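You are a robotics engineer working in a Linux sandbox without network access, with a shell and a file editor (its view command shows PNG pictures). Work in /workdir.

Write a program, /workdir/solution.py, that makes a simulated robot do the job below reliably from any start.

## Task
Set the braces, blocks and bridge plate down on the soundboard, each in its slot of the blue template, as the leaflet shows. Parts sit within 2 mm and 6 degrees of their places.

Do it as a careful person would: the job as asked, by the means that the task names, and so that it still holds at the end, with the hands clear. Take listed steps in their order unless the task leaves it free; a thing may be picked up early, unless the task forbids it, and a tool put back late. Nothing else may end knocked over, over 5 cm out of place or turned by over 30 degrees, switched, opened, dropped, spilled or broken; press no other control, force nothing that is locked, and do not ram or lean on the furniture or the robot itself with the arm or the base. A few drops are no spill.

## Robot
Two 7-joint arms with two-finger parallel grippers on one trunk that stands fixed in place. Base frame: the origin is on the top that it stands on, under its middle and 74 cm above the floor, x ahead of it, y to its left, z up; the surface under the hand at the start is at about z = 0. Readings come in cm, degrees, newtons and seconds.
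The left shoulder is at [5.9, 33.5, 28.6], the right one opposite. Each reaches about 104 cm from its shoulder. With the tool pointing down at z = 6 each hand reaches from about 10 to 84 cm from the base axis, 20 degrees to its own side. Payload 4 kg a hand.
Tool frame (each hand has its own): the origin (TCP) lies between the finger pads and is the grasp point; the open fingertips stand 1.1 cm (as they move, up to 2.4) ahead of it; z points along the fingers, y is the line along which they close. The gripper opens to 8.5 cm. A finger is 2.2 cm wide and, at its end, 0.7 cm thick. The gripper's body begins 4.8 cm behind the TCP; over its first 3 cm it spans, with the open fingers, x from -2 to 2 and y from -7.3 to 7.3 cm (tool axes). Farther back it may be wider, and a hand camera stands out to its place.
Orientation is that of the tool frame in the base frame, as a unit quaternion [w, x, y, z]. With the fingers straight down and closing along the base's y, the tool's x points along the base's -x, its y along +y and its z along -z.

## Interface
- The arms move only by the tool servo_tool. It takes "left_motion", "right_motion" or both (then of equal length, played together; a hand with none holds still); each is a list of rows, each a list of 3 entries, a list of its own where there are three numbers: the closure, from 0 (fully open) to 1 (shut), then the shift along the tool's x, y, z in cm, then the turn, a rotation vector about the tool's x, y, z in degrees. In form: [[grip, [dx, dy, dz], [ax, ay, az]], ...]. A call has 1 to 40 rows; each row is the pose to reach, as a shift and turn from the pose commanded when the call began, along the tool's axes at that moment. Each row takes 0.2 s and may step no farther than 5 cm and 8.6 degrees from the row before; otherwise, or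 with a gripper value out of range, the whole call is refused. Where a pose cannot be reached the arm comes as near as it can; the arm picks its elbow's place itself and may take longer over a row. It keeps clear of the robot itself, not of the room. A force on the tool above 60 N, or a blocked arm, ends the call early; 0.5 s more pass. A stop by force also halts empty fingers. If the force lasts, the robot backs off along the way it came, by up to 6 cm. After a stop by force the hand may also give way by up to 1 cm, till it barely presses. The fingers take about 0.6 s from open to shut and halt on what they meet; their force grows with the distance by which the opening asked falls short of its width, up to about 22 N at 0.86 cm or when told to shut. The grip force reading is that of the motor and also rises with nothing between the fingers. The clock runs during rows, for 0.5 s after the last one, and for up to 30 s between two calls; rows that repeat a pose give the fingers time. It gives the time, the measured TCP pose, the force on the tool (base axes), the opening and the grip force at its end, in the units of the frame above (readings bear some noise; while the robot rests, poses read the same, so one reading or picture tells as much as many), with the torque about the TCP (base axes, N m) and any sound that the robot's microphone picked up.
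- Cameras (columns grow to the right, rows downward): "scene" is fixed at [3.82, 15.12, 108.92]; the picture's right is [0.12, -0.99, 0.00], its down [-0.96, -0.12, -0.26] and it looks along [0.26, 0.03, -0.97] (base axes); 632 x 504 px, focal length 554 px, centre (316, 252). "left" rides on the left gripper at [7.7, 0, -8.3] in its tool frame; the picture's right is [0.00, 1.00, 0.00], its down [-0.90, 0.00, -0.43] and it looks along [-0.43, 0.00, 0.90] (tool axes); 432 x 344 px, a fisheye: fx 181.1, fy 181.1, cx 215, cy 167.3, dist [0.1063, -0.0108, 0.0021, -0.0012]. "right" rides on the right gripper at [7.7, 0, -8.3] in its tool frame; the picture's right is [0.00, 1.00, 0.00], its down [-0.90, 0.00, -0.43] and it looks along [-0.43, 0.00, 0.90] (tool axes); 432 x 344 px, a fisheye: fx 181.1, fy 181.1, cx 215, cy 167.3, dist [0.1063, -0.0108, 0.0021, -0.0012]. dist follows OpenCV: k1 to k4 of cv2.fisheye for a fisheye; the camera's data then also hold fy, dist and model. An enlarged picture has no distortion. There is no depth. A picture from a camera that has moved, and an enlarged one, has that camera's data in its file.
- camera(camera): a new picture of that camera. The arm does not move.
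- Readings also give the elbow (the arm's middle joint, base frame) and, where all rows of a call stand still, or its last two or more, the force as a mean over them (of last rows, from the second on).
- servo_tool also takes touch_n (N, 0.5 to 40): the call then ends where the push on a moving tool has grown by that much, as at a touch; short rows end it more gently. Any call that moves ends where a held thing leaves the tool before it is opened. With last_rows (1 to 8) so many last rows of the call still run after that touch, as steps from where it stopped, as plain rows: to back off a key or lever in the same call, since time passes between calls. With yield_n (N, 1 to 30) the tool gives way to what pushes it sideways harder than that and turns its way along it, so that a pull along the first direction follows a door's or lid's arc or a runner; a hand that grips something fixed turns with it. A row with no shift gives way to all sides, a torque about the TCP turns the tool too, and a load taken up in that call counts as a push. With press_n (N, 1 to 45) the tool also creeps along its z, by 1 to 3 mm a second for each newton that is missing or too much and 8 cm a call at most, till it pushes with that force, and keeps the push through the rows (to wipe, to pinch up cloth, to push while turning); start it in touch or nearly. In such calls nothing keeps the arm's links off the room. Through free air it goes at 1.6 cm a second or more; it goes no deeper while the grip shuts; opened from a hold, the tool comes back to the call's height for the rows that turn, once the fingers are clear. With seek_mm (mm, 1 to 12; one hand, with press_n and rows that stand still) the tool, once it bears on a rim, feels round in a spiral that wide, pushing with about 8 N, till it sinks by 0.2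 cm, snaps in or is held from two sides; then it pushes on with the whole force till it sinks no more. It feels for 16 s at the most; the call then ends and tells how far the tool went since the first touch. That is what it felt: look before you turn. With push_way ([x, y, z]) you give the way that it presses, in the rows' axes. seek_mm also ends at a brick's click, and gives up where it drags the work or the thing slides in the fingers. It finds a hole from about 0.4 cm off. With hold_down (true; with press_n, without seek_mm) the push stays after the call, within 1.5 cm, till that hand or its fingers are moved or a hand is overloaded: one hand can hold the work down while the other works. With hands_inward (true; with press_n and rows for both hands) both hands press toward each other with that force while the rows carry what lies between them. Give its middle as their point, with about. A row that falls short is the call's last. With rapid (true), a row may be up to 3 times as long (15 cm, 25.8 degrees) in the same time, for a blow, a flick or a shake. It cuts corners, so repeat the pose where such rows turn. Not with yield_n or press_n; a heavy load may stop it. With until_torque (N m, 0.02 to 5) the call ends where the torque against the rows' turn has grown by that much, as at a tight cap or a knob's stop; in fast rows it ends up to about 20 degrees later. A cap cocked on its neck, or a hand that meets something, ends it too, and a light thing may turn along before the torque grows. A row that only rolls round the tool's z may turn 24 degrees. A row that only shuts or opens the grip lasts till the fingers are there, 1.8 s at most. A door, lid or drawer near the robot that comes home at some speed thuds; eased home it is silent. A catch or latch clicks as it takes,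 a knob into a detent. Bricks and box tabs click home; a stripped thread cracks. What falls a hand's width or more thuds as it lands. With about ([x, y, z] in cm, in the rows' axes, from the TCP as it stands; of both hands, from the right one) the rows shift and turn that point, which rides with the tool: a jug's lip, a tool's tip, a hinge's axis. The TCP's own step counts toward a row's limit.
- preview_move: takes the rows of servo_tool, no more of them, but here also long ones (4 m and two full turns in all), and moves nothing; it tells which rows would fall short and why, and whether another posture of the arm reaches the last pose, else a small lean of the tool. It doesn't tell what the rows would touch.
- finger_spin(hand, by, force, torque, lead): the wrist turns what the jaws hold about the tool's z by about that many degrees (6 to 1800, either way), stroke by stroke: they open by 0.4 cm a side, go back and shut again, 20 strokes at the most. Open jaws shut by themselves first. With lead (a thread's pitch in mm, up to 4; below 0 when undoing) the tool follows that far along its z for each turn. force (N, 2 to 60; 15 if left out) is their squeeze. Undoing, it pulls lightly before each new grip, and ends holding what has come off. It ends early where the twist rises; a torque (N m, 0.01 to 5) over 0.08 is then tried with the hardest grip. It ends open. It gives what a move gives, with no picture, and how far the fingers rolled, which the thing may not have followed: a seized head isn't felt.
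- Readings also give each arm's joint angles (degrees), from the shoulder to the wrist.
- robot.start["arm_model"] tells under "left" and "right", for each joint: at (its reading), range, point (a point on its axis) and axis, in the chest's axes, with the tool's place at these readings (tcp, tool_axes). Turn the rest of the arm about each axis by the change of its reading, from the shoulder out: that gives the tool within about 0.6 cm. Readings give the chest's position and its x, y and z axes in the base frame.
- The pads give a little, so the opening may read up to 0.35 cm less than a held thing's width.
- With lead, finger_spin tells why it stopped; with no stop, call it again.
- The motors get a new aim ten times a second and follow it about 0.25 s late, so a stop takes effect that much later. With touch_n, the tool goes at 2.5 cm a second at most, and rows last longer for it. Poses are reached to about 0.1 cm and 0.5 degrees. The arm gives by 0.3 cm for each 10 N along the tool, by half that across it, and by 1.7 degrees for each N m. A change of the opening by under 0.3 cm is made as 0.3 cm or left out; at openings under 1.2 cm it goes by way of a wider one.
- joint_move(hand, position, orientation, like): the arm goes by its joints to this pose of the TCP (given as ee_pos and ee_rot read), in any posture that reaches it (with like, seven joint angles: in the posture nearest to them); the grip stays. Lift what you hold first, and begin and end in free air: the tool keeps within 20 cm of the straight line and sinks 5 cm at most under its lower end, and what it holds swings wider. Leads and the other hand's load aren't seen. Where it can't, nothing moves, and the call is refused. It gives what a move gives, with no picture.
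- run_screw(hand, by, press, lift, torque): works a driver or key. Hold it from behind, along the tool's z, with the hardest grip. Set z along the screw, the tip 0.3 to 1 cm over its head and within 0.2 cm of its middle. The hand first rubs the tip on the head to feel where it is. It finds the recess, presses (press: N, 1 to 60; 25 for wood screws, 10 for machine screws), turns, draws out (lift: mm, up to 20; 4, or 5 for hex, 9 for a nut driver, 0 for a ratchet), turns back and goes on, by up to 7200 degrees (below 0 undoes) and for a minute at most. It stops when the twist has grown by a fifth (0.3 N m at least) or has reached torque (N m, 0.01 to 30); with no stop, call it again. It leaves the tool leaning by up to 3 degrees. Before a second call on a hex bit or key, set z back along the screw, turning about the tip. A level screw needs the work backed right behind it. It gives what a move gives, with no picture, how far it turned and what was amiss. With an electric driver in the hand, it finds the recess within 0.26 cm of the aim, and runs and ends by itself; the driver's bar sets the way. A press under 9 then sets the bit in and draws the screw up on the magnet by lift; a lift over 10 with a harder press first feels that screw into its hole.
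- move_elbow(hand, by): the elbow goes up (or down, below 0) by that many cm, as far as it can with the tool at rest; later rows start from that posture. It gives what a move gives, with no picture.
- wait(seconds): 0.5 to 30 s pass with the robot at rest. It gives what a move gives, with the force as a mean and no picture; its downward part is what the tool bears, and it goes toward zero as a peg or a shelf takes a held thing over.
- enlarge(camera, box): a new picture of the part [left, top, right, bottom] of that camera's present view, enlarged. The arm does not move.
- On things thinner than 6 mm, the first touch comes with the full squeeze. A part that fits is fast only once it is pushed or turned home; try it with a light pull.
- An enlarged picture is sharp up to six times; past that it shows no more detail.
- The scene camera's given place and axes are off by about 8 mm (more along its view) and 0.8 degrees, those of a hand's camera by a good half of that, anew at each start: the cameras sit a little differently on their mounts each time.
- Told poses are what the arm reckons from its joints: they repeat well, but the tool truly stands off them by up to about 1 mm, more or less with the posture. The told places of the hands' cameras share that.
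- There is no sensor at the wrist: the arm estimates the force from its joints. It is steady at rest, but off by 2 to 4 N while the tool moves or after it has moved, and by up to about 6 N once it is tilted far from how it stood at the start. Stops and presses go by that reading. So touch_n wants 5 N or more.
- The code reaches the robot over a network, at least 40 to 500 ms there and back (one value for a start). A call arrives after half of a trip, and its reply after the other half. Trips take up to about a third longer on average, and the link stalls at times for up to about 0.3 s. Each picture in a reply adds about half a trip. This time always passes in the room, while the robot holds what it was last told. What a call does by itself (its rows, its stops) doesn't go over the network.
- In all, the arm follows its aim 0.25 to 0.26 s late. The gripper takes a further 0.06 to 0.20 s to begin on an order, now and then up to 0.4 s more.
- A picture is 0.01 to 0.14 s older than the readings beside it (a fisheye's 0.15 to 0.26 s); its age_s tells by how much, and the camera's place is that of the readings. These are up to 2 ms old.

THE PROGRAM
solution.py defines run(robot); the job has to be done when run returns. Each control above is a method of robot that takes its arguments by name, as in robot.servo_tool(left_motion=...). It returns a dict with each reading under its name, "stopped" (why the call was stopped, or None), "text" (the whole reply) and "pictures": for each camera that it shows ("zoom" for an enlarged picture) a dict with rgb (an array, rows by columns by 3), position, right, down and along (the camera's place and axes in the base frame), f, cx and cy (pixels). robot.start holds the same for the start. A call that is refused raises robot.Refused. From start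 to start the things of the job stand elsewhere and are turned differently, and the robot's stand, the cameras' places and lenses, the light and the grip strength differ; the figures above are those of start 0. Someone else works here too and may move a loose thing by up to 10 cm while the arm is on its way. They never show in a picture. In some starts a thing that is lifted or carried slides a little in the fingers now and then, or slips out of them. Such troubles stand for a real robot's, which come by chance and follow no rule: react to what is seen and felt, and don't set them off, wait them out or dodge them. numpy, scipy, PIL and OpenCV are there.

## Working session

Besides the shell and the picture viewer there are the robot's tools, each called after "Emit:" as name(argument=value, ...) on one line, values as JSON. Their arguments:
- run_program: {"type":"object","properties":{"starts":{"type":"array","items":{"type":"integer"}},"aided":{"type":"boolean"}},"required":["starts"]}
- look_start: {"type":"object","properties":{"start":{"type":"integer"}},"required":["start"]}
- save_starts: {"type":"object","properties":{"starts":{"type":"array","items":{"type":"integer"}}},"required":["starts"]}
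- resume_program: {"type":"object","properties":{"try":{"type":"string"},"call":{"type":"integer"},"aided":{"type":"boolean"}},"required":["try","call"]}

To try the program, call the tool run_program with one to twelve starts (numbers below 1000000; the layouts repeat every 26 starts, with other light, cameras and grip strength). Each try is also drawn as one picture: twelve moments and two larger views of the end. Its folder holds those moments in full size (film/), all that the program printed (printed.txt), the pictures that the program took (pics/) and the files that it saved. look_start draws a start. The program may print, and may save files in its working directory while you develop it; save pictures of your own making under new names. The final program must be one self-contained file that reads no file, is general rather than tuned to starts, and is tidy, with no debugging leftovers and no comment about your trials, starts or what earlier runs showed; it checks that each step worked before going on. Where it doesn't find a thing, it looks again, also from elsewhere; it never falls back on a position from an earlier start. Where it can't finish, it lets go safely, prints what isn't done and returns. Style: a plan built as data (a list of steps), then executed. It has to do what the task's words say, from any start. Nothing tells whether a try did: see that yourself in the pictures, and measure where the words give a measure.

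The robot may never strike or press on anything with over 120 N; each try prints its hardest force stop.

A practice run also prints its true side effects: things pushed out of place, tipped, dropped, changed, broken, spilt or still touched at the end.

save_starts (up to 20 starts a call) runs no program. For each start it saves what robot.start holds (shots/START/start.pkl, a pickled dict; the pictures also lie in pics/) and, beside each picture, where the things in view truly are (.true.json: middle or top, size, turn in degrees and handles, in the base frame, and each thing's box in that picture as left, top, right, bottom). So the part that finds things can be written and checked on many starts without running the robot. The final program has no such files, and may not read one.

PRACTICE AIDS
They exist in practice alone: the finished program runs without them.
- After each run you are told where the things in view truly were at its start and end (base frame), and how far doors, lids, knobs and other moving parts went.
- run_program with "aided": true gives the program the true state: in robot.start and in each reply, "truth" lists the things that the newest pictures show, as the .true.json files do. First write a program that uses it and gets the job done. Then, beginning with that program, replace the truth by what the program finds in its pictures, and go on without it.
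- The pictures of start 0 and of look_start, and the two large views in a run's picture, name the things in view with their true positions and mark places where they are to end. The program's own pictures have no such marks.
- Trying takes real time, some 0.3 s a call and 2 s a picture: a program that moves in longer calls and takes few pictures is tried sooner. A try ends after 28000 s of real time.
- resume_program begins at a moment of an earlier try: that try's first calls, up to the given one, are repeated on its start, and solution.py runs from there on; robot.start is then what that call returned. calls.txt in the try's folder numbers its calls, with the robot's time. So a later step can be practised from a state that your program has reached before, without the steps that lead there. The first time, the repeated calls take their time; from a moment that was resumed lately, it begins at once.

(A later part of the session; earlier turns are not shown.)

```bash
cd /workdir && ls -d runs/*_start2 runs/*_start28 runs/*_start106 runs/*_start132 runs/*_start54 runs/*_start80 2>/dev/null; for d in $(ls -d runs/*_start2 runs/*_start28 runs/*_start106 2>/dev/null); do echo "== $d"; grep -nE "wide|foot" $d/printed.txt | cut -c1-200 | head -12; done; sed -n 60,146p src/30_arm.py
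```

```text
runs/010_start2
runs/016_start2
runs/017_start2
runs/025_start2
runs/036_start28
runs/037_start28
runs/042_start106
runs/050_start132
== runs/010_start2
== runs/016_start2
== runs/017_start2
114:[437 305s] STEP 7 wide cross brace 7
116:[441 307s] notch ['wide cross brace [24.59 62.03  0.  ] 0.2']
117:[443 308s] take wide cross brace [24.59 62.03  0.  ] 0.2 left cost 2.2 lean [-22.   0.] x 0.3 open 1.9
132:[489 331s] Trouble: the wide cross brace does not sit in its slot.
135:[501 340s] take wide cross brace [19.06 25.47  1.45] -44.9 left cost 2.2 lean [-22.   0.] x 0.3 open 2.3
139:[517 346s] set down wide cross brace [ 8. 51.  0.] 30.0
142:[527 352s] Trouble: the wide cross brace is not where it was.
144:[530 354s] notch ['slim cross brace [-12.56  44.8    0.  ] -89.6', 'wide cross brace [ 9.59 51.71  0.  ] 30.4']
145:[532 355s] take wide cross brace [ 9.59 51.71  0.  ] 30.4 left cost 3.0 lean [-22.   0.] x 1.8 open 2.3
162:[582 379s] Trouble: the wide cross brace does not sit in its slot.
163:[587 385s] take wide cross brace [19.06 25.47  1.45] -44.9 right cost 0.0 lean [-0.  0.] x 0.0 open 2.3
167:[603 391s] set down wide cross brace [-7. 12.  0.] 60.0
== runs/025_start2
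106:[360 238s] STEP 7 wide cross brace 7
108:[364 241s] notch ['wide cross brace [24.67 62.09  0.  ] 0.1']
109:[366 242s] take wide cross brace [24.67 62.09  0.  ] 0.1 left cost 2.2 lean [-22.   0.] x 0.3 open 1.9
126:[410 271s] Trouble: the wide cross brace does not sit in its slot.
131:[417 275s] STEP 7 wide cross brace 7
134:[430 286s] take wide cross brace [19.06 25.48  1.45] -45.0 left cost 2.2 lean [-22.   0.] x 0.3 open 2.3
138:[443 291s] set down wide cross brace [ 8. 51.  0.] 30.0
141:[453 299s] notch ['slim cross brace [-12.71  44.65   0.  ] -89.7', 'wide cross brace [ 9.23 51.4   0.  ] 30.2']
142:[455 300s] take wide cross brace [ 9.23 51.4   0.  ] 30.2 left cost 3.0 lean [-22.   0.] x 1.8 open 2.3
159:[500 332s] Trouble: the wide cross brace does not sit in its slot.
164:[507 336s] STEP 7 wide cross brace 7
165:[511 342s] take wide cross brace [19.06 25.48  1.45] -45.0 right cost 0.0 lean [-0.  0.] x 0.0 open 2.3
== runs/036_start28
87:[345 293s] STEP 7 wide cross brace 7
89:[349 296s] facing wide cross brace [24.74 62.13  0.  ] 0.1 
90:[351 298s] take wide cross brace [24.74 62.13  0.  ] 0.1 left cost 2.2 lean [-22.   0.] x 0.3 open 1.9
102:[396 328s] Trouble: the wide cross brace does not sit in its slot.
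106:[406 335s] STEP 7 wide cross brace 7
109:[416 348s] take wide cross brace [19.18 25.4   1.45] -45.1 left cost 2.2 lean [-22.   0.] x 0.3 open 2.3
113:[429 355s] set down wide cross brace [ 8. 54.  0.] 30.0
116:[439 365s] facing wide cross brace [ 9.05 54.41  0.  ] 29.6 
117:[441 366s] take wide cross brace [ 9.05 54.41  0.  ] 29.6 left cost 3.0 lean [-22.   0.] x 1.8 open 2.3
129:[485 398s] Trouble: the wide cross brace does not sit in its slot.
133:[494 404s] STEP 7 wide cross brace 7
134:[498 409s] take wide cross brace [19.18 25.4   1.45] -45.1 right cost 0.0 lean [-0.  0.] x 0.0 open 2.3
== runs/037_start28
1:[345 216s] STEP 7 wide cross brace 7
3:[349 219s] facing wide cross brace [24.76 62.11  0.  ] 0.0 
4:[351 220s] take wide cross brace [24.76 62.11  0.  ] 0.0 left cost 2.2 lean [-22.   0.] x 0.3 open 1.9
== runs/042_start106
1:Trouble: the robot's own foot stands in the slot of the wide cross brace.
2:Not done: wide cross brace, slim cross brace, long tone bar, short tone bar, transverse bar, tail block, neck block
                      beads((4.0, 0, -11.5), (7.0, 0, -10.5), 1.2),
                      [(8.7, 0, -10, 2.3)]])


def loaded_hand(opening, shape, held):
    """The spheres of the gripper, and points along the edges of the part that it holds at the pose `held`."""
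    return np.vstack([hand_shape(round(opening, 1)), as_spheres(move(held, shape.edge_points))])


HAND_ROUGHLY = np.array([(0, 0, -1, 4.5), (0, -4, -6, 4), (0, 4, -6, 4), (2, 0, -14, 6.5), (8, 0, -10, 3)])
CAMERA_POST = np.vstack([beads((0, 0, 0), (0, 0, 8), 5.2, 2), beads((0, 0, 12), (-22, 0, 100), 3.0, 3),
                         *(beads((-10, y, 12), (6.6, y, 12), 1.8, 2) for y in (-1.5, 1.5))])


class Chain:
    """The joints of one arm."""

    def __init__(self, model, chest):
        self.zero = np.array(model["at"], float)
        self.points = move(chest, model["point"])
        self.axes = unit(np.array(model["axis"]) @ chest[:3, :3].T)
        self.tool = chest @ from_axes(model["tcp"], model["tool_axes"])
        self.range = np.array(model["range"], float)
        self.handy_range = (np.maximum(self.range[:, 0] + 3, (-180, -45, -120, 30, -120, -20, -180)),
                            self.range[:, 1] - 3)
        self.shoulder = np.r_[self.points[0, :2], self.points[1, 2]]
        self.upper, self.fore = (np.linalg.norm(self.points[a] - self.points[a + 2]) for a in (1, 3))
        self.hand = np.linalg.norm(self.tool[:3, 3] - self.points[5])
        foot = self.shoulder * (1, 1, 0)
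        self.column = np.vstack([beads(foot, foot + (0, 0, 17), 4.8, 1.7),
                                 beads(foot - (1.5, 0, 0), foot - (1.5, 0, -9), 4.2, 3),
                                 beads(foot + (0, 0, 21), self.shoulder, 6.0)])

    def forward(self, angles):
        """The tool's pose, and a point and the axis of each joint; for one posture or many."""
        turns = np.subtract(angles, self.zero)[..., None] * self.axes
        links = np.zeros(turns.shape[:-1] + (4, 4))
        links[..., :3, :3] = Rotation.from_rotvec(turns.reshape(-1, 3), True).as_matrix().reshape(turns.shape + (3,))
        links[..., :3, 3] = self.points - (links[..., :3, :3] @ self.points[..., None])[..., 0]
        links[..., 3, 3] = 1
        for joint in range(1, 7):
            links[..., joint, :, :] = links[..., joint - 1, :, :] @ links[..., joint, :, :]
        points = (links[..., :3, :3] @ self.points[..., None])[..., 0] + links[..., :3, 3]
        return links[..., 6, :, :] @ self.tool, points, (links[..., :3, :3] @ self.axes[..., None])[..., 0]

    def slack(self, angles):
        """The least distance of a joint from the end of its range."""
        return min((angles - self.range[:, 0]).min(), (self.range[:, 1] - angles).min())

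    def follow(self, goal, angles):
        """The posture next to `angles`, with the same swivel, that puts the tool at `goal`; or None."""
        angles, free = np.array(angles, float), [0, 1, 3, 4, 5, 6]
        for _ in range(15):
            tool, points, axes = self.forward(angles)
            miss = np.r_[goal[:3, 3] - tool[:3, 3], np.radians(turn_of(goal @ inv(tool))) * 30]
            if np.linalg.norm(miss) < 0.03:
                return angles
            slopes = np.c_[np.cross(axes, tool[:3, 3] - points), axes * 30].T[:, free]
            step = np.degrees(slopes.T @ np.linalg.solve(slopes @ slopes.T + np.eye(6), miss))
            angles[free] += step * min(1, 30 / abs(step).max())
        return None

    def posture(self, goal, swivel=0):
        """An elbow-up posture for `goal`, well within the joints' ranges; or None."""
        reach = goal[:3, 3] - self.hand * goal[:3, 2] - self.shoulder
        span = np.linalg.norm(reach)
        cosine = (span ** 2 - self.upper ** 2 - self.fore ** 2) / (2 * self.upper * self.fore)
        if not np.cos(np.radians(self.range[3, 1] - 2)) < cosine < 0.96:
            return None
        bend = np.degrees(np.arccos(cosine))
        lift = np.degrees(np.arcsin(reach[2] / span) + np.arccos(
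            (span ** 2 + self.upper ** 2 - self.fore ** 2) / (2 * span * self.upper)))
        angles = np.array([heading(reach) * self.axes[0, 2], 90 - lift, swivel, bend, 0, 90 + lift - bend, 0])
        tool, _, axes = self.forward(angles)
        angles[6] = heading((inv(tool) @ goal)[:2, 0]) * np.sign(axes[6] @ tool[:3, 2])
        angles = self.follow(goal, angles)
        return None if angles is None or self.slack(wrap(angles)) < 3 else wrap(angles)

    def body(self, angles, riding):
        """Spheres of the upper arm, forearm and wrist, and of what rides on the tool, for each posture."""
        tools, points, _ = self.forward(np.atleast_2d(angles))
        links = []
        for a, b, shares, radius in ((1, 3, np.linspace(0.5, 1, 5), 6.3), (3, 3, np.zeros(1), ELBOW_ROOM),
                                     (3, 5, np.linspace(0, 1, 8), 5.0), (5, 6, np.linspace(0, 1, 7), 4.3)):
            centres = points[:, a, None] + shares[:, None] * (points[:, b] - points[:, a])[:, None]
            links.append(np.dstack([centres, np.full(centres.shape[:2], radius)]))
        return np.concatenate(links + [placed(tools, riding)], axis=1)
```

```bash
cd /workdir && cut -c1-220 runs/037_start28/printed.txt | head -50; sed -n 90,104p runs/036_start28/printed.txt | cut -c1-200; sed -n 109,127p runs/025_start2/printed.txt | cut -c1-220
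```

```text
[345 216s] STEP 7 wide cross brace 7
[349 219s]    again [-0.3  1.4  0. ] mm [0.   0.   0.07] deg
[349 219s] facing wide cross brace [24.76 62.11  0.  ] 0.0 
[351 220s] take wide cross brace [24.76 62.11  0.  ] 0.0 left cost 2.2 lean [-22.   0.] x 0.3 open 1.9
[353 221s]    again [ 0.2 -0.8  0. ] mm [ 0.    0.   -0.04] deg
[358 223s]    again [-0.3  0.4  0. ] mm [0.   0.   0.16] deg
[366 226s]    took w=0.89
[372 229s]    held [ 0.4 -0.   0. ] mm [-0. -0. -0.] deg
[380 233s] a ends [-116.34    0.33   45.13  118.73    0.13    7.93] F [6.71 6.02 2.6 ] T [-0.02  0.48 -0.42]
[382 234s] b ends [-116.83   -0.66   38.9   118.46    0.31    3.08] F [4.38 4.11 8.5 ] T [-0.55  0.24 -0.18]
[384 234s] c ends [-116.22   -0.96   38.32  118.97   -0.02    1.9 ] F [1.69 4.81 5.9 ] T [-0.45  0.23 -0.15]
[386 236s] dip 6 ends [-112.7    -1.35   24.56  124.25   -0.01    2.33] F [5.58 5.03 3.8 ] T [-0.71  0.05 -0.15]
[388 237s] dip 4 ends [-111.04   -0.91   17.28  126.62    0.34    4.64] F [10.04  3.69  9.6 ] T [-0.66  0.08 -0.16]
[390 237s] dip 3 ends [-118.06   -1.81   12.65  119.62    0.45    0.46] F [3.46 5.31 1.7 ] T [-0.32  0.53  0.05]
[392 238s] dip 2 ends [-118.08   -2.05    8.93  119.77    0.3     0.85] F [3.6  5.03 3.8 ] T [-0.4   0.41 -0.04]
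[394 239s] [([19.2, 25.3, 2.7], -46.0, 2, [1.8, 3.6])]
[396 240s] dip 1 ends [-117.94   -1.98    5.14  120.03    0.23    2.12] F [3.1  6.09 8.2 ] T [-0.25  0.41 -0.14]
[398 241s] dip 0 ends [-117.86   -1.84    3.39  120.13    0.16    3.61] F [ 5.58  4.61 15.  ] T [-0.13  0.54 -0.11]
[400 242s] dip -1 ends [-117.65   -1.63    0.83  120.29    0.16    5.5 ] F [ 5.15  4.6  18.4 ] T [-0.12  0.55 -0.11]
[402 243s] [([19.1, 25.3, 2.6], -46.0, 2, [1.8, 3.4])]
[410 246s]    seated? [np.False_, np.False_]
[416 251s]    seated? [np.False_, np.False_]
[418 253s] end
 
 
 
 
 
 
 
 
 
 
 
 
 
 
 
 
 
 
 
 
 
 
 
 
 
 
 
[351 298s] take wide cross brace [24.74 62.13  0.  ] 0.1 left cost 2.2 lean [-22.   0.] x 0.3 open 1.9
[353 299s]    again [ 0.5 -0.8  0. ] mm [ 0.    0.   -0.24] deg
[358 302s]    again [-0.2 -0.2  0. ] mm [0.   0.   0.03] deg
[365 305s]    took w=0.89
[371 310s]    held [0.  0.2 0. ] mm [-0.   -0.   -0.09] deg
[377 313s]     servo_tool {'touch_n': 5} STOP stopped in row 2 (left hand): the force on the tool changed by as much as was asked; the c
[378 314s]     servo_tool {'touch_n': 7} STOP stopped in row 5 (left hand): the force on the tool changed by as much as was asked; the c
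[379 316s]     servo_tool {'press_n': 6, 'seek_mm': 2} STOP stopped in row 1 (left hand): it sank and bears again, or is held from two sides; the comm
[379 316s]    insert True [-5.5  1.5 -1.4] mm [-0.11 -0.5   0.13] deg dz -0.8 [ 2.5  0.6 -0.4]
[387 320s]    seated? [np.True_, np.False_]
[393 325s]    seated? [np.False_, np.False_]
[396 328s]    examined [19.18 25.4 ] 6 [23.8]
[396 328s] Trouble: the wide cross brace does not sit in its slot.
[400 331s]    overview +?+++++
[403 333s]    overview +?++++?
[366 242s] take wide cross brace [24.67 62.09  0.  ] 0.1 left cost 2.2 lean [-22.   0.] x 0.3 open 1.9
[368 243s]    again [ 0.5 -0.1  0. ] mm [0.   0.   0.23] deg
[372 245s]    again [ 0.1 -0.3  0. ] mm [ 0.    0.   -0.08] deg
[379 249s]    took w=0.88
[385 254s]    template [0.7 0.3 0.8] mm [0.   0.   0.01] deg
[385 254s]    held [ 0.3 -0.  -0. ] mm [0.   0.   0.08] deg
[391 257s]     servo_tool {'touch_n': 5} STOP stopped in row 3 (left hand): the force on the tool changed by as much as was asked; the c
[392 258s]     servo_tool {'touch_n': 7} STOP stopped in row 7 (left hand): the force on the tool changed by as much as was asked; the c
[393 259s]     servo_tool {'press_n': 6, 'seek_mm': 2} STOP stopped in row 1 (left hand): it sank and bears again, or is held from two sides; the comm
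[393 259s]    insert True [-3.2  0.8  0.7] mm [ 0.05  0.33 -0.12] deg dz -1.8 [-1.4 -0.1  1. ]
[399 262s]    template [ 0.7 -0.1  0.6] mm [ 0.    0.   -0.01] deg
[401 263s]    template [0.7 0.1 0.3] mm [0.   0.   0.01] deg
[401 263s]    seated? [np.True_, np.False_]
[405 268s]    template [-0.2  0.7  1.2] mm [0.  0.  0.1] deg
[407 269s]    template [-0.4  1.   0.6] mm [0.   0.   0.03] deg
[407 269s]    seated? [np.False_, np.False_]
[410 271s]    examined [19.06 25.48] 6 [23.8]
[410 271s] Trouble: the wide cross brace does not sit in its slot.
[414 273s]    template [-0.3  0.8  0.6] mm [ 0.    0.   -0.07] deg
```

Emit:
run_program(starts=[155,156,157,158,159,160,161,162,163,164,165,166])

```text
start 155: the program ran to its end; ended at 1100 s after 719 calls; force stops 0; side effects: none; picture: runs/053_start155/film.png
truly, at the start (base frame, cm): wide cross brace middle [41.0, 27.4, 0.8], turned 4.0 degrees; slim cross brace middle [39.7, 23.1, 0.8], turned 0.0 degrees; transverse bar middle [38.5, 19.5, 0.9], turned -5.0 degrees; long tone bar middle [51.0, 14.3, 0.7], turned -91.0 degrees; short tone bar middle [19.1, 16.0, 0.7], turned 84.0 degrees; short brace middle [22.9, 18.9, 0.7], turned 82.0 degrees; short brace middle [21.8, 30.2, 0.7], turned 8.0 degrees; short brace middle [23.6, 35.0, 0.7], turned 70.0 degrees; short brace middle [50.7, 35.9, 0.7], turned -7.0 degrees; short brace middle [29.5, 36.7, 0.7], turned 137.0 degrees; short brace middle [45.4, 11.1, 0.7], turned 156.0 degrees; neck block middle [32.8, 14.4, 2.5], turned 4.0 degrees; tail block middle [10.9, 19.5, 2.5], turned -53.0 degrees; bridge plate middle [39.7, 32.3, 1.1], turned -90.0 degrees; leaflet middle [64.7, 2.7, 13.3], turned -90.0 degrees; plate rest middle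 [39.7, 32.3, 0.4], turned -90.0 degrees
truly, at the end (base frame, cm): wide cross brace middle [34.1, -9.6, 2.2], turned -45.0 degrees; slim cross brace middle [37.3, -9.6, 2.2], turned -135.0 degrees; transverse bar middle [35.7, -22.1, 2.3], turned 0.0 degrees; long tone bar middle [36.2, -1.5, 2.2], turned -168.0 degrees; short tone bar middle [34.4, 1.3, 2.2], turned 12.0 degrees; short brace middle [31.6, -19.3, 2.1], turned 90.0 degrees; short brace middle [41.7, -9.1, 2.1], turned -45.0 degrees; short brace middle [29.7, -9.2, 2.1], turned -135.0 degrees; short brace middle [44.4, -6.4, 2.1], turned -45.0 degrees; short brace middle [27.0, -6.5, 2.1], turned 45.0 degrees; neck block middle [35.8, -25.3, 4.0], turned -90.0 degrees; tail block middle [35.7, 4.6, 4.0], turned -90.0 degrees; bridge plate middle [35.7, -5.8, 1.7], turned -90.0 degrees
Trouble: the short brace slipped out of the fingers.
Trouble: the short tone bar slipped out of the fingers.
All parts sit in their slots.

start 156: the program ran to its end; ended at 1419 s after 846 calls; force stops 0; side effects: none; picture: runs/053_start156/film.png
truly, at the start (base frame, cm): wide cross brace middle [54.9, 50.4, 0.8], turned -176.0 degrees; slim cross brace middle [47.1, 33.1, 0.8], turned 6.0 degrees; transverse bar middle [41.2, 28.7, 0.9], turned 5.0 degrees; long tone bar middle [36.9, 24.3, 0.7], turned -6.0 degrees; short tone bar middle [7.1, 46.7, 0.7], turned -133.0 degrees; short brace middle [51.7, 9.5, 0.7], turned 95.0 degrees; short brace middle [21.8, 30.3, 0.7], turned -173.0 degrees; short brace middle [25.2, 34.7, 0.7], turned -39.0 degrees; short brace middle [28.7, 46.5, 0.7], turned 26.0 degrees; short brace middle [32.5, 20.7, 0.7], turned 29.0 degrees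; short brace middle [27.9, 30.7, 0.7], turned -22.0 degrees; neck block middle [52.8, 41.1, 2.5], turned 39.0 degrees; tail block middle [22.5, 21.7, 2.5], turned -53.0 degrees; bridge plate middle [37.7, 42.0, 1.1], turned -87.0 degrees; plate rest middle [37.7, 42.0, 0.4], turned -87.0 degrees; leaflet middle [64.6, 7.4, 13.3], turned -90.0 degrees
truly, at the end (base frame, cm): wide cross brace middle [34.1, 0.4, 2.2], turned -45.0 degrees; slim cross brace middle [37.3, 0.4, 2.2], turned -135.0 degrees; transverse bar middle [35.8, -12.1, 2.3], turned -180.0 degrees; long tone bar middle [36.2, 8.5, 2.2], turned 12.0 degrees; short tone bar middle [34.4, 11.3, 2.2], turned 12.0 degrees; short brace middle [39.9, -9.2, 2.1], turned 90.0 degrees; short brace middle [44.4, 3.5, 2.1], turned 135.0 degrees; short brace middle [29.7, 0.8, 2.1], turned -135.0 degrees; short brace middle [27.1, 3.6, 2.1], turned -135.0 degrees; short brace middle [31.5, -9.2, 2.1], turned -90.0 degrees; short brace middle [41.6, 0.9, 2.1], turned -45.0 degrees; neck block middle [35.7, -15.3, 4.0], turned -90.0 degrees; tail block middle [35.7, 14.6, 4.0], turned -90.0 degrees; bridge plate middle [35.7, 4.2, 1.7], turned -90.0 degrees
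Trouble: the short tone bar slipped out of the fingers.
Trouble: the short tone bar slipped out of the fingers.
Trouble: the short tone bar does not look as it did.
Trouble: the transverse bar is not where it was.
Trouble: there is no room for the fingers at the transverse bar.
Trouble: the neck block slipped out of the fingers.
All parts sit in their slots.

start 157: the program ran to its end; ended at 1265 s after 684 calls; force stops 0; side effects: none; picture: runs/053_start157/film.png
truly, at the start (base frame, cm): wide cross brace middle [45.8, 25.9, 0.8], turned 4.0 degrees; slim cross brace middle [48.0, 38.9, 0.8], turned 170.0 degrees; transverse bar middle [43.2, 19.4, 0.9], turned 1.0 degrees; long tone bar middle [45.8, 15.9, 0.7], turned -1.0 degrees; short tone bar middle [22.5, 31.7, 0.7], turned -140.0 degrees; short brace middle [46.9, 22.2, 0.7], turned 171.0 degrees; short brace middle [6.0, 17.3, 0.7], turned 147.0 degrees; short brace middle [23.8, 12.6, 0.7], turned 11.0 degrees; short brace middle [33.0, 12.2, 0.7], turned 137.0 degrees; short brace middle [43.6, 11.3, 0.7], turned 113.0 degrees; short brace middle [25.9, 22.2, 0.7], turned -137.0 degrees; neck block middle [6.7, 24.5, 2.5], turned -76.0 degrees; tail block middle [31.5, 17.6, 2.5], turned -75.0 degrees; bridge plate middle [46.2, 30.6, 1.1], turned -92.0 degrees; plate rest middle [46.2, 30.6, 0.4], turned -92.0 degrees; leaflet middle [64.5, -1.1, 13.3], turned -90.0 degrees
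truly, at the end (base frame, cm): wide cross brace middle [34.1, -9.6, 2.2], turned -45.0 degrees; slim cross brace middle [37.3, -9.6, 2.2], turned -135.0 degrees; transverse bar middle [35.7, -22.1, 2.3], turned 0.0 degrees; long tone bar middle [36.2, -1.5, 2.2], turned 12.0 degrees; short tone bar middle [34.4, 1.3, 2.2], turned -168.0 degrees; short brace middle [44.4, -6.5, 2.1], turned 135.0 degrees; short brace middle [27.0, -6.5, 2.1], turned 45.0 degrees; short brace middle [41.7, -9.2, 2.1], turned -45.0 degrees; short brace middle [31.6, -19.3, 2.1], turned 90.0 degrees; short brace middle [39.9, -19.3, 2.1], turned 90.0 degrees; short brace middle [29.7, -9.2, 2.1], turned -135.0 degrees; neck block middle [35.7, -25.3, 4.0], turned 90.0 degrees; tail block middle [35.7, 4.6, 4.0], turned -90.0 degrees; bridge plate middle [35.7, -5.8, 1.7], turned -90.0 degrees
Trouble: the slim cross brace slipped out of the fingers.
All parts sit in their slots.

start 158: the program ran to its end; ended at 646 s after 393 calls; force stops 0; side effects: none; picture: runs/053_start158/film.png
truly, at the start (base frame, cm): wide cross brace middle [24.7, 62.0, 0.8], turned 0.0 degrees; slim cross brace middle [-12.8, 44.8, 0.8], turned -90.0 degrees; transverse bar middle [28.0, 54.6, 0.9], turned 9.0 degrees; long tone bar middle [27.9, 59.4, 0.7], turned -3.0 degrees; short tone bar middle [4.2, 65.8, 0.7], turned -3.0 degrees; short brace middle [10.9, 72.8, 0.7], turned 175.0 degrees; short brace middle [34.9, 67.2, 0.7], turned 161.0 degrees; short brace middle [4.3, 48.2, 0.7], turned -175.0 degrees; short brace middle [27.7, 48.6, 0.7], turned -104.0 degrees; short brace middle [0.8, 44.2, 0.7], turned -45.0 degrees; neck block middle [21.7, 48.0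, 2.5], turned 43.0 degrees; tail block middle [4.6, 71.4, 2.5], turned 154.0 degrees; bridge plate middle [22.3, 66.9, 1.1], turned -81.0 degrees; plate rest middle [22.3, 66.9, 0.4], turned -81.0 degrees; leaflet middle [49.1, -18.2, 13.3], turned -90.0 degrees; base plate middle [28.9, -6.4, 2.2], turned -90.0 degrees
truly, at the end (base frame, cm): wide cross brace middle [24.7, 62.0, 0.8], turned 0.0 degrees; slim cross brace middle [-12.8, 44.8, 0.8], turned -90.0 degrees; transverse bar middle [28.0, 54.6, 0.9], turned 9.0 degrees; long tone bar middle [27.9, 59.4, 0.7], turned -3.0 degrees; short tone bar middle [4.2, 65.8, 0.7], turned -3.0 degrees; short brace middle [14.7, 25.8, 2.1], turned -135.0 degrees; short brace middle [26.7, 25.8, 2.1], turned -45.0 degrees; short brace middle [16.5, 15.7, 2.1], turned 90.0 degrees; short brace middle [12.0, 28.6, 2.1], turned 45.0 degrees; neck block middle [21.7, 48.0, 2.5], turned 43.0 degrees; tail block middle [4.6, 71.4, 2.5], turned 154.0 degrees; bridge plate middle [20.7, 29.2, 1.7], turned -90.0 degrees
Trouble: the robot's own foot stands in the slot of the wide cross brace.
Not done: wide cross brace, slim cross brace, long tone bar, short tone bar, transverse bar, tail block, neck block

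start 159: the program ran to its end; ended at 900 s after 640 calls; force stops 0; side effects: none; picture: runs/053_start159/film.png
truly, at the start (base frame, cm): wide cross brace middle [35.2, 26.4, 0.8], turned 4.0 degrees; slim cross brace middle [39.7, 23.1, 0.8], turned 0.0 degrees; transverse bar middle [39.5, 17.9, 0.9], turned 0.0 degrees; long tone bar middle [37.3, 12.2, 0.7], turned 17.0 degrees; short tone bar middle [16.6, 39.5, 0.7], turned -30.0 degrees; short brace middle [23.9, 31.8, 0.7], turned -123.0 degrees; short brace middle [56.8, 32.2, 0.7], turned 150.0 degrees; short brace middle [18.2, 11.6, 0.7], turned 155.0 degrees; short brace middle [50.7, 7.7, 0.7], turned 148.0 degrees; short brace middle [33.0, 40.5, 0.7], turned -37.0 degrees; short brace middle [56.2, 36.7, 0.7], turned -104.0 degrees; neck block middle [11.3, 1.7, 2.5], turned 86.0 degrees; tail block middle [5.3, 20.6, 2.5], turned 105.0 degrees; bridge plate middle [40.3, 32.7, 1.1], turned -94.0 degrees; leaflet middle [64.1, 2.3, 13.3], turned -90.0 degrees; plate rest middle [40.3, 32.7, 0.4], turned -94.0 degrees
truly, at the end (base frame, cm): wide cross brace middle [34.1, -9.6, 2.2], turned -45.0 degrees; slim cross brace middle [37.3, -9.6, 2.2], turned -135.0 degrees; transverse bar middle [35.7, -22.1, 2.3], turned 0.0 degrees; long tone bar middle [36.2, -1.5, 2.2], turned 11.0 degrees; short tone bar middle [34.4, 1.3, 2.2], turned -169.0 degrees; short brace middle [31.6, -19.2, 2.1], turned -91.0 degrees; short brace middle [41.7, -9.2, 2.1], turned 135.0 degrees; short brace middle [39.8, -19.3, 2.1], turned 90.0 degrees; short brace middle [27.0, -6.4, 2.1], turned -135.0 degrees; short brace middle [29.7, -9.2, 2.1], turned -135.0 degrees; short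 brace middle [44.4, -6.5, 2.1], turned -45.0 degrees; neck block middle [35.7, -25.3, 4.0], turned 90.0 degrees; tail block middle [35.7, 4.6, 4.0], turned 90.0 degrees; bridge plate middle [35.7, -5.8, 1.7], turned -90.0 degrees
Trouble: there is no room for the fingers at the short brace.
Trouble: the wide cross brace is not where it was.
All parts sit in their slots.

start 160: the program ran to its end; ended at 1454 s after 867 calls; force stops 0; side effects: none; picture: runs/053_start160/film.png
truly, at the start (base frame, cm): wide cross brace middle [37.6, 67.4, 0.8], turned 5.0 degrees; slim cross brace middle [41.7, 63.1, 0.8], turned 0.0 degrees; transverse bar middle [54.6, 77.0, 0.9], turned -176.0 degrees; long tone bar middle [36.6, 60.6, 0.7], turned 0.0 degrees; short tone bar middle [11.8, 47.6, 0.7], turned 167.0 degrees; short brace middle [18.9, 79.5, 0.7], turned 43.0 degrees; short brace middle [19.1, 71.2, 0.7], turned 156.0 degrees; short brace middle [53.3, 68.4, 0.7], turned -126.0 degrees; short brace middle [28.8, 55.4, 0.7], turned -45.0 degrees; short brace middle [21.2, 66.4, 0.7], turned -115.0 degrees; short brace middle [35.0, 80.1, 0.7], turned 123.0 degrees; neck block middle [12.7, 67.2, 2.5], turned 171.0 degrees; tail block middle [36.0, 51.7, 2.5], turned -70.0 degrees; bridge plate middle [38.3, 72.4, 1.1], turned -89.0 degrees; bar magnet middle [37.4, -1.4, 1.8], turned -90.0 degrees; base plate middle [43.9, -1.4, 2.2], turned -90.0 degrees
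truly, at the end (base frame, cm): wide cross brace middle [34.1, 30.4, 2.2], turned -45.0 degrees; slim cross brace middle [37.3, 30.4, 2.2], turned -135.0 degrees; transverse bar middle [35.7, 17.9, 2.3], turned 0.0 degrees; long tone bar middle [36.2, 38.6, 2.2], turned 11.0 degrees; short tone bar middle [34.4, 41.3, 2.2], turned -168.0 degrees; short brace middle [27.0, 33.6, 2.1], turned -135.0 degrees; short brace middle [44.3, 33.6, 2.1], turned 135.0 degrees; short brace middle [41.7, 30.8, 2.1], turned 135.0 degrees; short brace middle [39.9, 20.8, 2.1], turned -90.0 degrees; short brace middle [31.5, 20.8, 2.1], turned 90.0 degrees; short brace middle [29.7, 30.9, 2.1], turned -135.0 degrees; neck block middle [35.7, 14.7, 4.0], turned 90.0 degrees; tail block middle [35.7, 44.6, 4.0], turned -90.0 degrees; bridge plate middle [35.7, 34.2, 1.7], turned -90.0 degrees
Trouble: the bridge plate slipped out of the fingers.
Trouble: the bridge plate slipped out of the fingers.
Trouble: the short tone bar slipped out of the fingers.
Trouble: the neck block slipped out of the fingers.
Trouble: the neck block does not sit in its slot.
All parts sit in their slots.

start 161: the program ran to its end; ended at 992 s after 629 calls; force stops 0; side effects: none; picture: runs/053_start161/film.png
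truly, at the start (base frame, cm): wide cross brace middle [42.4, 27.7, 0.8], turned 4.0 degrees; slim cross brace middle [27.7, 22.3, 0.8], turned 0.0 degrees; transverse bar middle [40.2, 19.4, 0.9], turned 0.0 degrees; long tone bar middle [45.6, 13.5, 0.7], turned -9.0 degrees; short tone bar middle [12.4, 15.7, 0.7], turned -18.0 degrees; short brace middle [49.4, 9.1, 0.7], turned -19.0 degrees; short brace middle [21.3, 18.9, 0.7], turned 5.0 degrees; short brace middle [19.6, 32.3, 0.7], turned -96.0 degrees; short brace middle [26.2, 35.6, 0.7], turned -103.0 degrees; short brace middle [17.2, -2.2, 0.7], turned -158.0 degrees; short brace middle [23.4, 28.1, 0.7], turned 141.0 degrees; neck block middle [58.6, 31.6, 2.5], turned 137.0 degrees; tail block middle [34.5, 12.5, 2.5], turned -179.0 degrees; bridge plate middle [45.1, 35.6, 1.1], turned -106.0 degrees; leaflet middle [64.2, 3.0, 13.3], turned -90.0 degrees; plate rest middle [45.1, 35.6, 0.4], turned -106.0 degrees
truly, at the end (base frame, cm): wide cross brace middle [34.1, -9.6, 2.2], turned -45.0 degrees; slim cross brace middle [37.3, -9.6, 2.2], turned -135.0 degrees; transverse bar middle [35.7, -22.1, 2.3], turned 0.0 degrees; long tone bar middle [36.2, -1.5, 2.2], turned 12.0 degrees; short tone bar middle [34.4, 1.3, 2.2], turned 12.0 degrees; short brace middle [27.0, -6.5, 2.1], turned -135.0 degrees; short brace middle [31.5, -19.2, 2.1], turned 90.0 degrees; short brace middle [29.7, -9.2, 2.1], turned -135.0 degrees; short brace middle [44.4, -6.4, 2.1], turned -45.0 degrees; short brace middle [39.9, -19.3, 2.1], turned -90.0 degrees; short brace middle [41.6, -9.2, 2.1], turned 135.0 degrees; neck block middle [35.7, -25.3, 4.0], turned 90.0 degrees; tail block middle [35.7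, 4.6, 4.0], turned 90.0 degrees; bridge plate middle [35.7, -5.8, 1.7], turned -90.0 degrees
Trouble: there is no room for the fingers at the short brace.
All parts sit in their slots.

start 162: the program ran to its end; ended at 858 s after 591 calls; force stops 0; side effects: none; picture: runs/053_start162/film.png
truly, at the start (base frame, cm): wide cross brace middle [38.6, 18.8, 0.8], turned 0.0 degrees; slim cross brace middle [37.1, 23.6, 0.8], turned 0.0 degrees; transverse bar middle [42.5, 11.3, 0.9], turned -10.0 degrees; long tone bar middle [43.5, 15.6, 0.7], turned 6.0 degrees; short tone bar middle [49.9, 36.0, 0.7], turned 138.0 degrees; short brace middle [16.1, 26.0, 0.7], turned -178.0 degrees; short brace middle [26.3, 28.2, 0.7], turned -130.0 degrees; short brace middle [5.0, 16.3, 0.7], turned 82.0 degrees; short brace middle [14.9, 3.1, 0.7], turned -11.0 degrees; short brace middle [10.8, 26.3, 0.7], turned -176.0 degrees; short brace middle [34.6, 37.4, 0.7], turned 166.0 degrees; neck block middle [12.3, 15.1, 2.5], turned -109.0 degrees; tail block middle [21.7, 33.2, 2.5], turned -77.0 degrees; bridge plate middle [39.6, 30.2, 1.1], turned -127.0 degrees; plate rest middle [39.6, 30.2, 0.4], turned -127.0 degrees; leaflet middle [64.2, 0.2, 13.3], turned -92.0 degrees
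truly, at the end (base frame, cm): wide cross brace middle [34.1, -9.6, 2.2], turned -45.0 degrees; slim cross brace middle [37.3, -9.6, 2.2], turned -135.0 degrees; transverse bar middle [35.7, -22.1, 2.3], turned 0.0 degrees; long tone bar middle [36.2, -1.5, 2.2], turned 11.0 degrees; short tone bar middle [34.4, 1.3, 2.2], turned 11.0 degrees; short brace middle [44.4, -6.4, 2.1], turned 135.0 degrees; short brace middle [41.7, -9.2, 2.1], turned 135.0 degrees; short brace middle [31.6, -19.3, 2.1], turned 90.0 degrees; short brace middle [39.9, -19.3, 2.1], turned -90.0 degrees; short brace middle [29.7, -9.2, 2.1], turned 45.0 degrees; short brace middle [27.0, -6.5, 2.1], turned 45.0 degrees; neck block middle [35.7, -25.3, 4.0], turned -90.0 degrees; tail block middle [35.7, 4.6, 4.0], turned 90.0 degrees; bridge plate middle [35.7, -5.8, 1.7], turned -90.0 degrees
All parts sit in their slots.

start 163: the program ran to its end; ended at 1056 s after 656 calls; force stops 0; side effects: none; picture: runs/053_start163/film.png
truly, at the start (base frame, cm): wide cross brace middle [40.6, 26.2, 0.8], turned 3.0 degrees; slim cross brace middle [41.5, 22.2, 0.8], turned -2.0 degrees; transverse bar middle [42.9, 19.1, 0.9], turned 1.0 degrees; long tone bar middle [46.9, 38.5, 0.7], turned -13.0 degrees; short tone bar middle [31.9, 40.0, 0.7], turned 13.0 degrees; short brace middle [51.1, 16.0, 0.7], turned -13.0 degrees; short brace middle [10.5, 4.1, 0.7], turned 48.0 degrees; short brace middle [38.8, 12.3, 0.7], turned -120.0 degrees; short brace middle [29.9, 17.4, 0.7], turned 143.0 degrees; short brace middle [22.4, 36.9, 0.7], turned -48.0 degrees; short brace middle [19.9, 31.9, 0.7], turned -174.0 degrees; neck block middle [21.3, 23.9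, 2.5], turned 63.0 degrees; tail block middle [31.0, 31.9, 2.5], turned 54.0 degrees; bridge plate middle [43.2, 32.6, 1.1], turned -84.0 degrees; leaflet middle [64.7, 1.5, 13.3], turned -89.0 degrees; plate rest middle [43.2, 32.6, 0.4], turned -84.0 degrees
truly, at the end (base frame, cm): wide cross brace middle [34.1, -9.6, 2.2], turned -45.0 degrees; slim cross brace middle [37.3, -9.7, 2.2], turned -135.0 degrees; transverse bar middle [35.7, -22.1, 2.3], turned 0.0 degrees; long tone bar middle [36.2, -1.5, 2.2], turned -169.0 degrees; short tone bar middle [34.4, 1.3, 2.2], turned 12.0 degrees; short brace middle [41.7, -9.1, 2.1], turned -45.0 degrees; short brace middle [31.6, -19.3, 2.1], turned -91.0 degrees; short brace middle [39.9, -19.2, 2.1], turned -90.0 degrees; short brace middle [44.4, -6.4, 2.1], turned 135.0 degrees; short brace middle [27.0, -6.5, 2.1], turned -135.0 degrees; short brace middle [29.7, -9.1, 2.1], turned -135.0 degrees; neck block middle [35.7, -25.3, 4.0], turned 90.0 degrees; tail block middle [35.7, 4.6, 4.0], turned 90.0 degrees; bridge plate middle [35.7, -5.8, 1.7], turned -90.0 degrees
All parts sit in their slots.

start 164: the program ran to its end; ended at 1165 s after 728 calls; force stops 0; side effects: none; picture: runs/053_start164/film.png
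truly, at the start (base frame, cm): wide cross brace middle [41.4, 37.2, 0.8], turned -2.0 degrees; slim cross brace middle [39.7, 33.1, 0.8], turned 0.0 degrees; transverse bar middle [33.7, 27.8, 0.9], turned 14.0 degrees; long tone bar middle [5.0, 13.6, 0.7], turned -85.0 degrees; short tone bar middle [32.6, 49.1, 0.7], turned -178.0 degrees; short brace middle [45.1, 47.2, 0.7], turned -25.0 degrees; short brace middle [30.3, 41.1, 0.7], turned 54.0 degrees; short brace middle [15.7, 41.1, 0.7], turned -139.0 degrees; short brace middle [48.8, 22.3, 0.7], turned 72.0 degrees; short brace middle [54.4, 47.7, 0.7], turned -8.0 degrees; short brace middle [19.0, 22.4, 0.7], turned 115.0 degrees; neck block middle [14.2, 7.0, 2.5], turned 85.0 degrees; tail block middle [20.7, 37.9, 2.5], turned 54.0 degrees; bridge plate middle [42.1, 41.9, 1.1], turned -85.0 degrees; plate rest middle [42.1, 41.9, 0.4], turned -85.0 degrees; leaflet middle [63.3, 2.3, 13.3], turned -86.0 degrees
truly, at the end (base frame, cm): wide cross brace middle [34.1, 0.4, 2.2], turned -45.0 degrees; slim cross brace middle [37.3, 0.4, 2.2], turned -135.0 degrees; transverse bar middle [35.7, -12.1, 2.3], turned 0.0 degrees; long tone bar middle [36.2, 8.5, 2.2], turned -169.0 degrees; short tone bar middle [34.4, 11.3, 2.2], turned -168.0 degrees; short brace middle [44.4, 3.5, 2.1], turned -45.0 degrees; short brace middle [41.7, 0.8, 2.1], turned -45.0 degrees; short brace middle [29.8, 0.8, 2.1], turned 45.0 degrees; short brace middle [39.8, -9.2, 2.1], turned 90.0 degrees; short brace middle [27.0, 3.6, 2.1], turned -135.0 degrees; short brace middle [31.5, -9.3, 2.1], turned 90.0 degrees; neck block middle [35.7, -15.3, 4.0], turned 90.0 degrees; tail block middle [35.7, 14.6, 4.0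], turned 90.0 degrees; bridge plate middle [35.7, 4.2, 1.7], turned -90.0 degrees
Trouble: the short tone bar does not look as it did.
All parts sit in their slots.

start 165: the program ran to its end; ended at 1062 s after 616 calls; force stops 0; side effects: none; picture: runs/053_start165/film.png
truly, at the start (base frame, cm): wide cross brace middle [35.7, 27.6, 0.8], turned -3.0 degrees; slim cross brace middle [39.6, 23.7, 0.8], turned 0.0 degrees; transverse bar middle [39.4, 18.9, 0.9], turned 7.0 degrees; long tone bar middle [18.8, 16.9, 0.7], turned 7.0 degrees; short tone bar middle [32.9, 11.4, 0.7], turned -15.0 degrees; short brace middle [16.5, 12.0, 0.7], turned -153.0 degrees; short brace middle [48.5, 12.2, 0.7], turned -102.0 degrees; short brace middle [10.2, 1.7, 0.7], turned -64.0 degrees; short brace middle [41.9, 12.4, 0.7], turned -128.0 degrees; short brace middle [11.7, 23.0, 0.7], turned -70.0 degrees; short brace middle [16.7, 29.2, 0.7], turned 145.0 degrees; neck block middle [30.6, 36.1, 2.5], turned -1.0 degrees; tail block middle [24.0, 21.7, 2.5], turned -104.0 degrees; bridge plate middle [43.3, 34.0, 1.1], turned -96.0 degrees; leaflet middle [64.4, 9.2, 13.3], turned -91.0 degrees; plate rest middle [43.3, 34.0, 0.4], turned -96.0 degrees
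truly, at the end (base frame, cm): wide cross brace middle [34.1, -9.6, 2.2], turned -45.0 degrees; slim cross brace middle [37.3, -9.6, 2.2], turned -135.0 degrees; transverse bar middle [35.7, -22.1, 2.3], turned 0.0 degrees; long tone bar middle [36.2, -1.5, 2.2], turned 12.0 degrees; short tone bar middle [34.4, 1.3, 2.2], turned 11.0 degrees; short brace middle [31.6, -19.3, 2.1], turned -90.0 degrees; short brace middle [41.7, -9.1, 2.1], turned -45.0 degrees; short brace middle [27.0, -6.5, 2.1], turned 45.0 degrees; short brace middle [39.9, -19.2, 2.1], turned -90.0 degrees; short brace middle [44.4, -6.5, 2.1], turned -45.0 degrees; short brace middle [29.7, -9.2, 2.1], turned 45.0 degrees; neck block middle [35.7, -25.3, 4.0], turned -90.0 degrees; tail block middle [35.7, 4.6, 4.0], turned -89.0 degrees; bridge plate middle [35.7, -5.8, 1.7], turned -90.0 degrees
Trouble: the transverse bar is not where it was.
All parts sit in their slots.

start 166: the program ran to its end; ended at 1179 s after 755 calls; force stops 0; side effects: none; picture: runs/053_start166/film.png
truly, at the start (base frame, cm): wide cross brace middle [39.7, 27.0, 0.8], turned 0.0 degrees; slim cross brace middle [40.4, 9.6, 0.8], turned 179.0 degrees; transverse bar middle [43.8, 20.7, 0.9], turned -9.0 degrees; long tone bar middle [45.8, 14.5, 0.7], turned 9.0 degrees; short tone bar middle [13.3, 10.9, 0.7], turned -15.0 degrees; short brace middle [30.3, 34.3, 0.7], turned 52.0 degrees; short brace middle [4.9, 7.4, 0.7], turned -105.0 degrees; short brace middle [51.9, 5.5, 0.7], turned 128.0 degrees; short brace middle [29.4, 16.1, 0.7], turned 115.0 degrees; short brace middle [31.2, 22.6, 0.7], turned 152.0 degrees; short brace middle [30.5, 39.3, 0.7], turned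 128.0 degrees; neck block middle [13.6, 27.4, 2.5], turned 121.0 degrees; tail block middle [22.2, 22.1, 2.5], turned 47.0 degrees; bridge plate middle [40.9, 33.5, 1.1], turned -99.0 degrees; leaflet middle [64.1, 2.3, 13.3], turned -90.0 degrees
truly, at the end (base frame, cm): wide cross brace middle [34.1, -9.6, 2.2], turned -45.0 degrees; slim cross brace middle [37.4, -9.6, 2.2], turned -135.0 degrees; transverse bar middle [35.7, -22.1, 2.3], turned 0.0 degrees; long tone bar middle [36.2, -1.5, 2.2], turned 11.0 degrees; short tone bar middle [34.4, 1.3, 2.2], turned 12.0 degrees; short brace middle [44.4, -6.5, 2.1], turned -45.0 degrees; short brace middle [27.1, -6.5, 2.1], turned 45.0 degrees; short brace middle [39.9, -19.3, 2.1], turned 90.0 degrees; short brace middle [31.5, -19.2, 2.1], turned 90.0 degrees; short brace middle [41.7, -9.2, 2.1], turned 135.0 degrees; short brace middle [29.8, -9.2, 2.1], turned 45.0 degrees; neck block middle [35.7, -25.3, 4.0], turned -90.0 degrees; tail block middle [35.7, 4.6, 4.0], turned -90.0 degrees; bridge plate middle [35.7, -5.8, 1.7], turned -90.0 degrees
Trouble: the short brace slipped out of the fingers.
Trouble: there is no room for the fingers at the short brace.
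All parts sit in their slots.
```

```bash
cd /workdir && ls runs/053_start155/film runs/053_start155/pics | tail -22; python3 - <<'E'
from PIL import Image
import glob
fs=sorted(glob.glob('runs/053_start155/pics/*_zoom.png'))[-4:]
ims=[Image.open(f).convert('RGB').resize((600,600)) for f in fs]
W=Image.new('RGB',(1200,1200))
for k,i in enumerate(ims): W.paste(i,((k%2)*600,(k//2)*600))
W.save('/tmp/a.png'); print(fs)
E
```

```text
694_zoom.json
694_zoom.png
708_zoom.json
708_zoom.png
724_zoom.json
724_zoom.png
728_zoom.json
728_zoom.png
732_zoom.json
732_zoom.png
746_zoom.json
746_zoom.png
762_zoom.json
762_zoom.png
765_zoom.json
765_zoom.png
768_zoom.json
768_zoom.png
771_zoom.json
771_zoom.png
774_zoom.json
774_zoom.png
['runs/053_start155/pics/765_zoom.png', 'runs/053_start155/pics/768_zoom.png', 'runs/053_start155/pics/771_zoom.png', 'runs/053_start155/pics/774_zoom.png']
```

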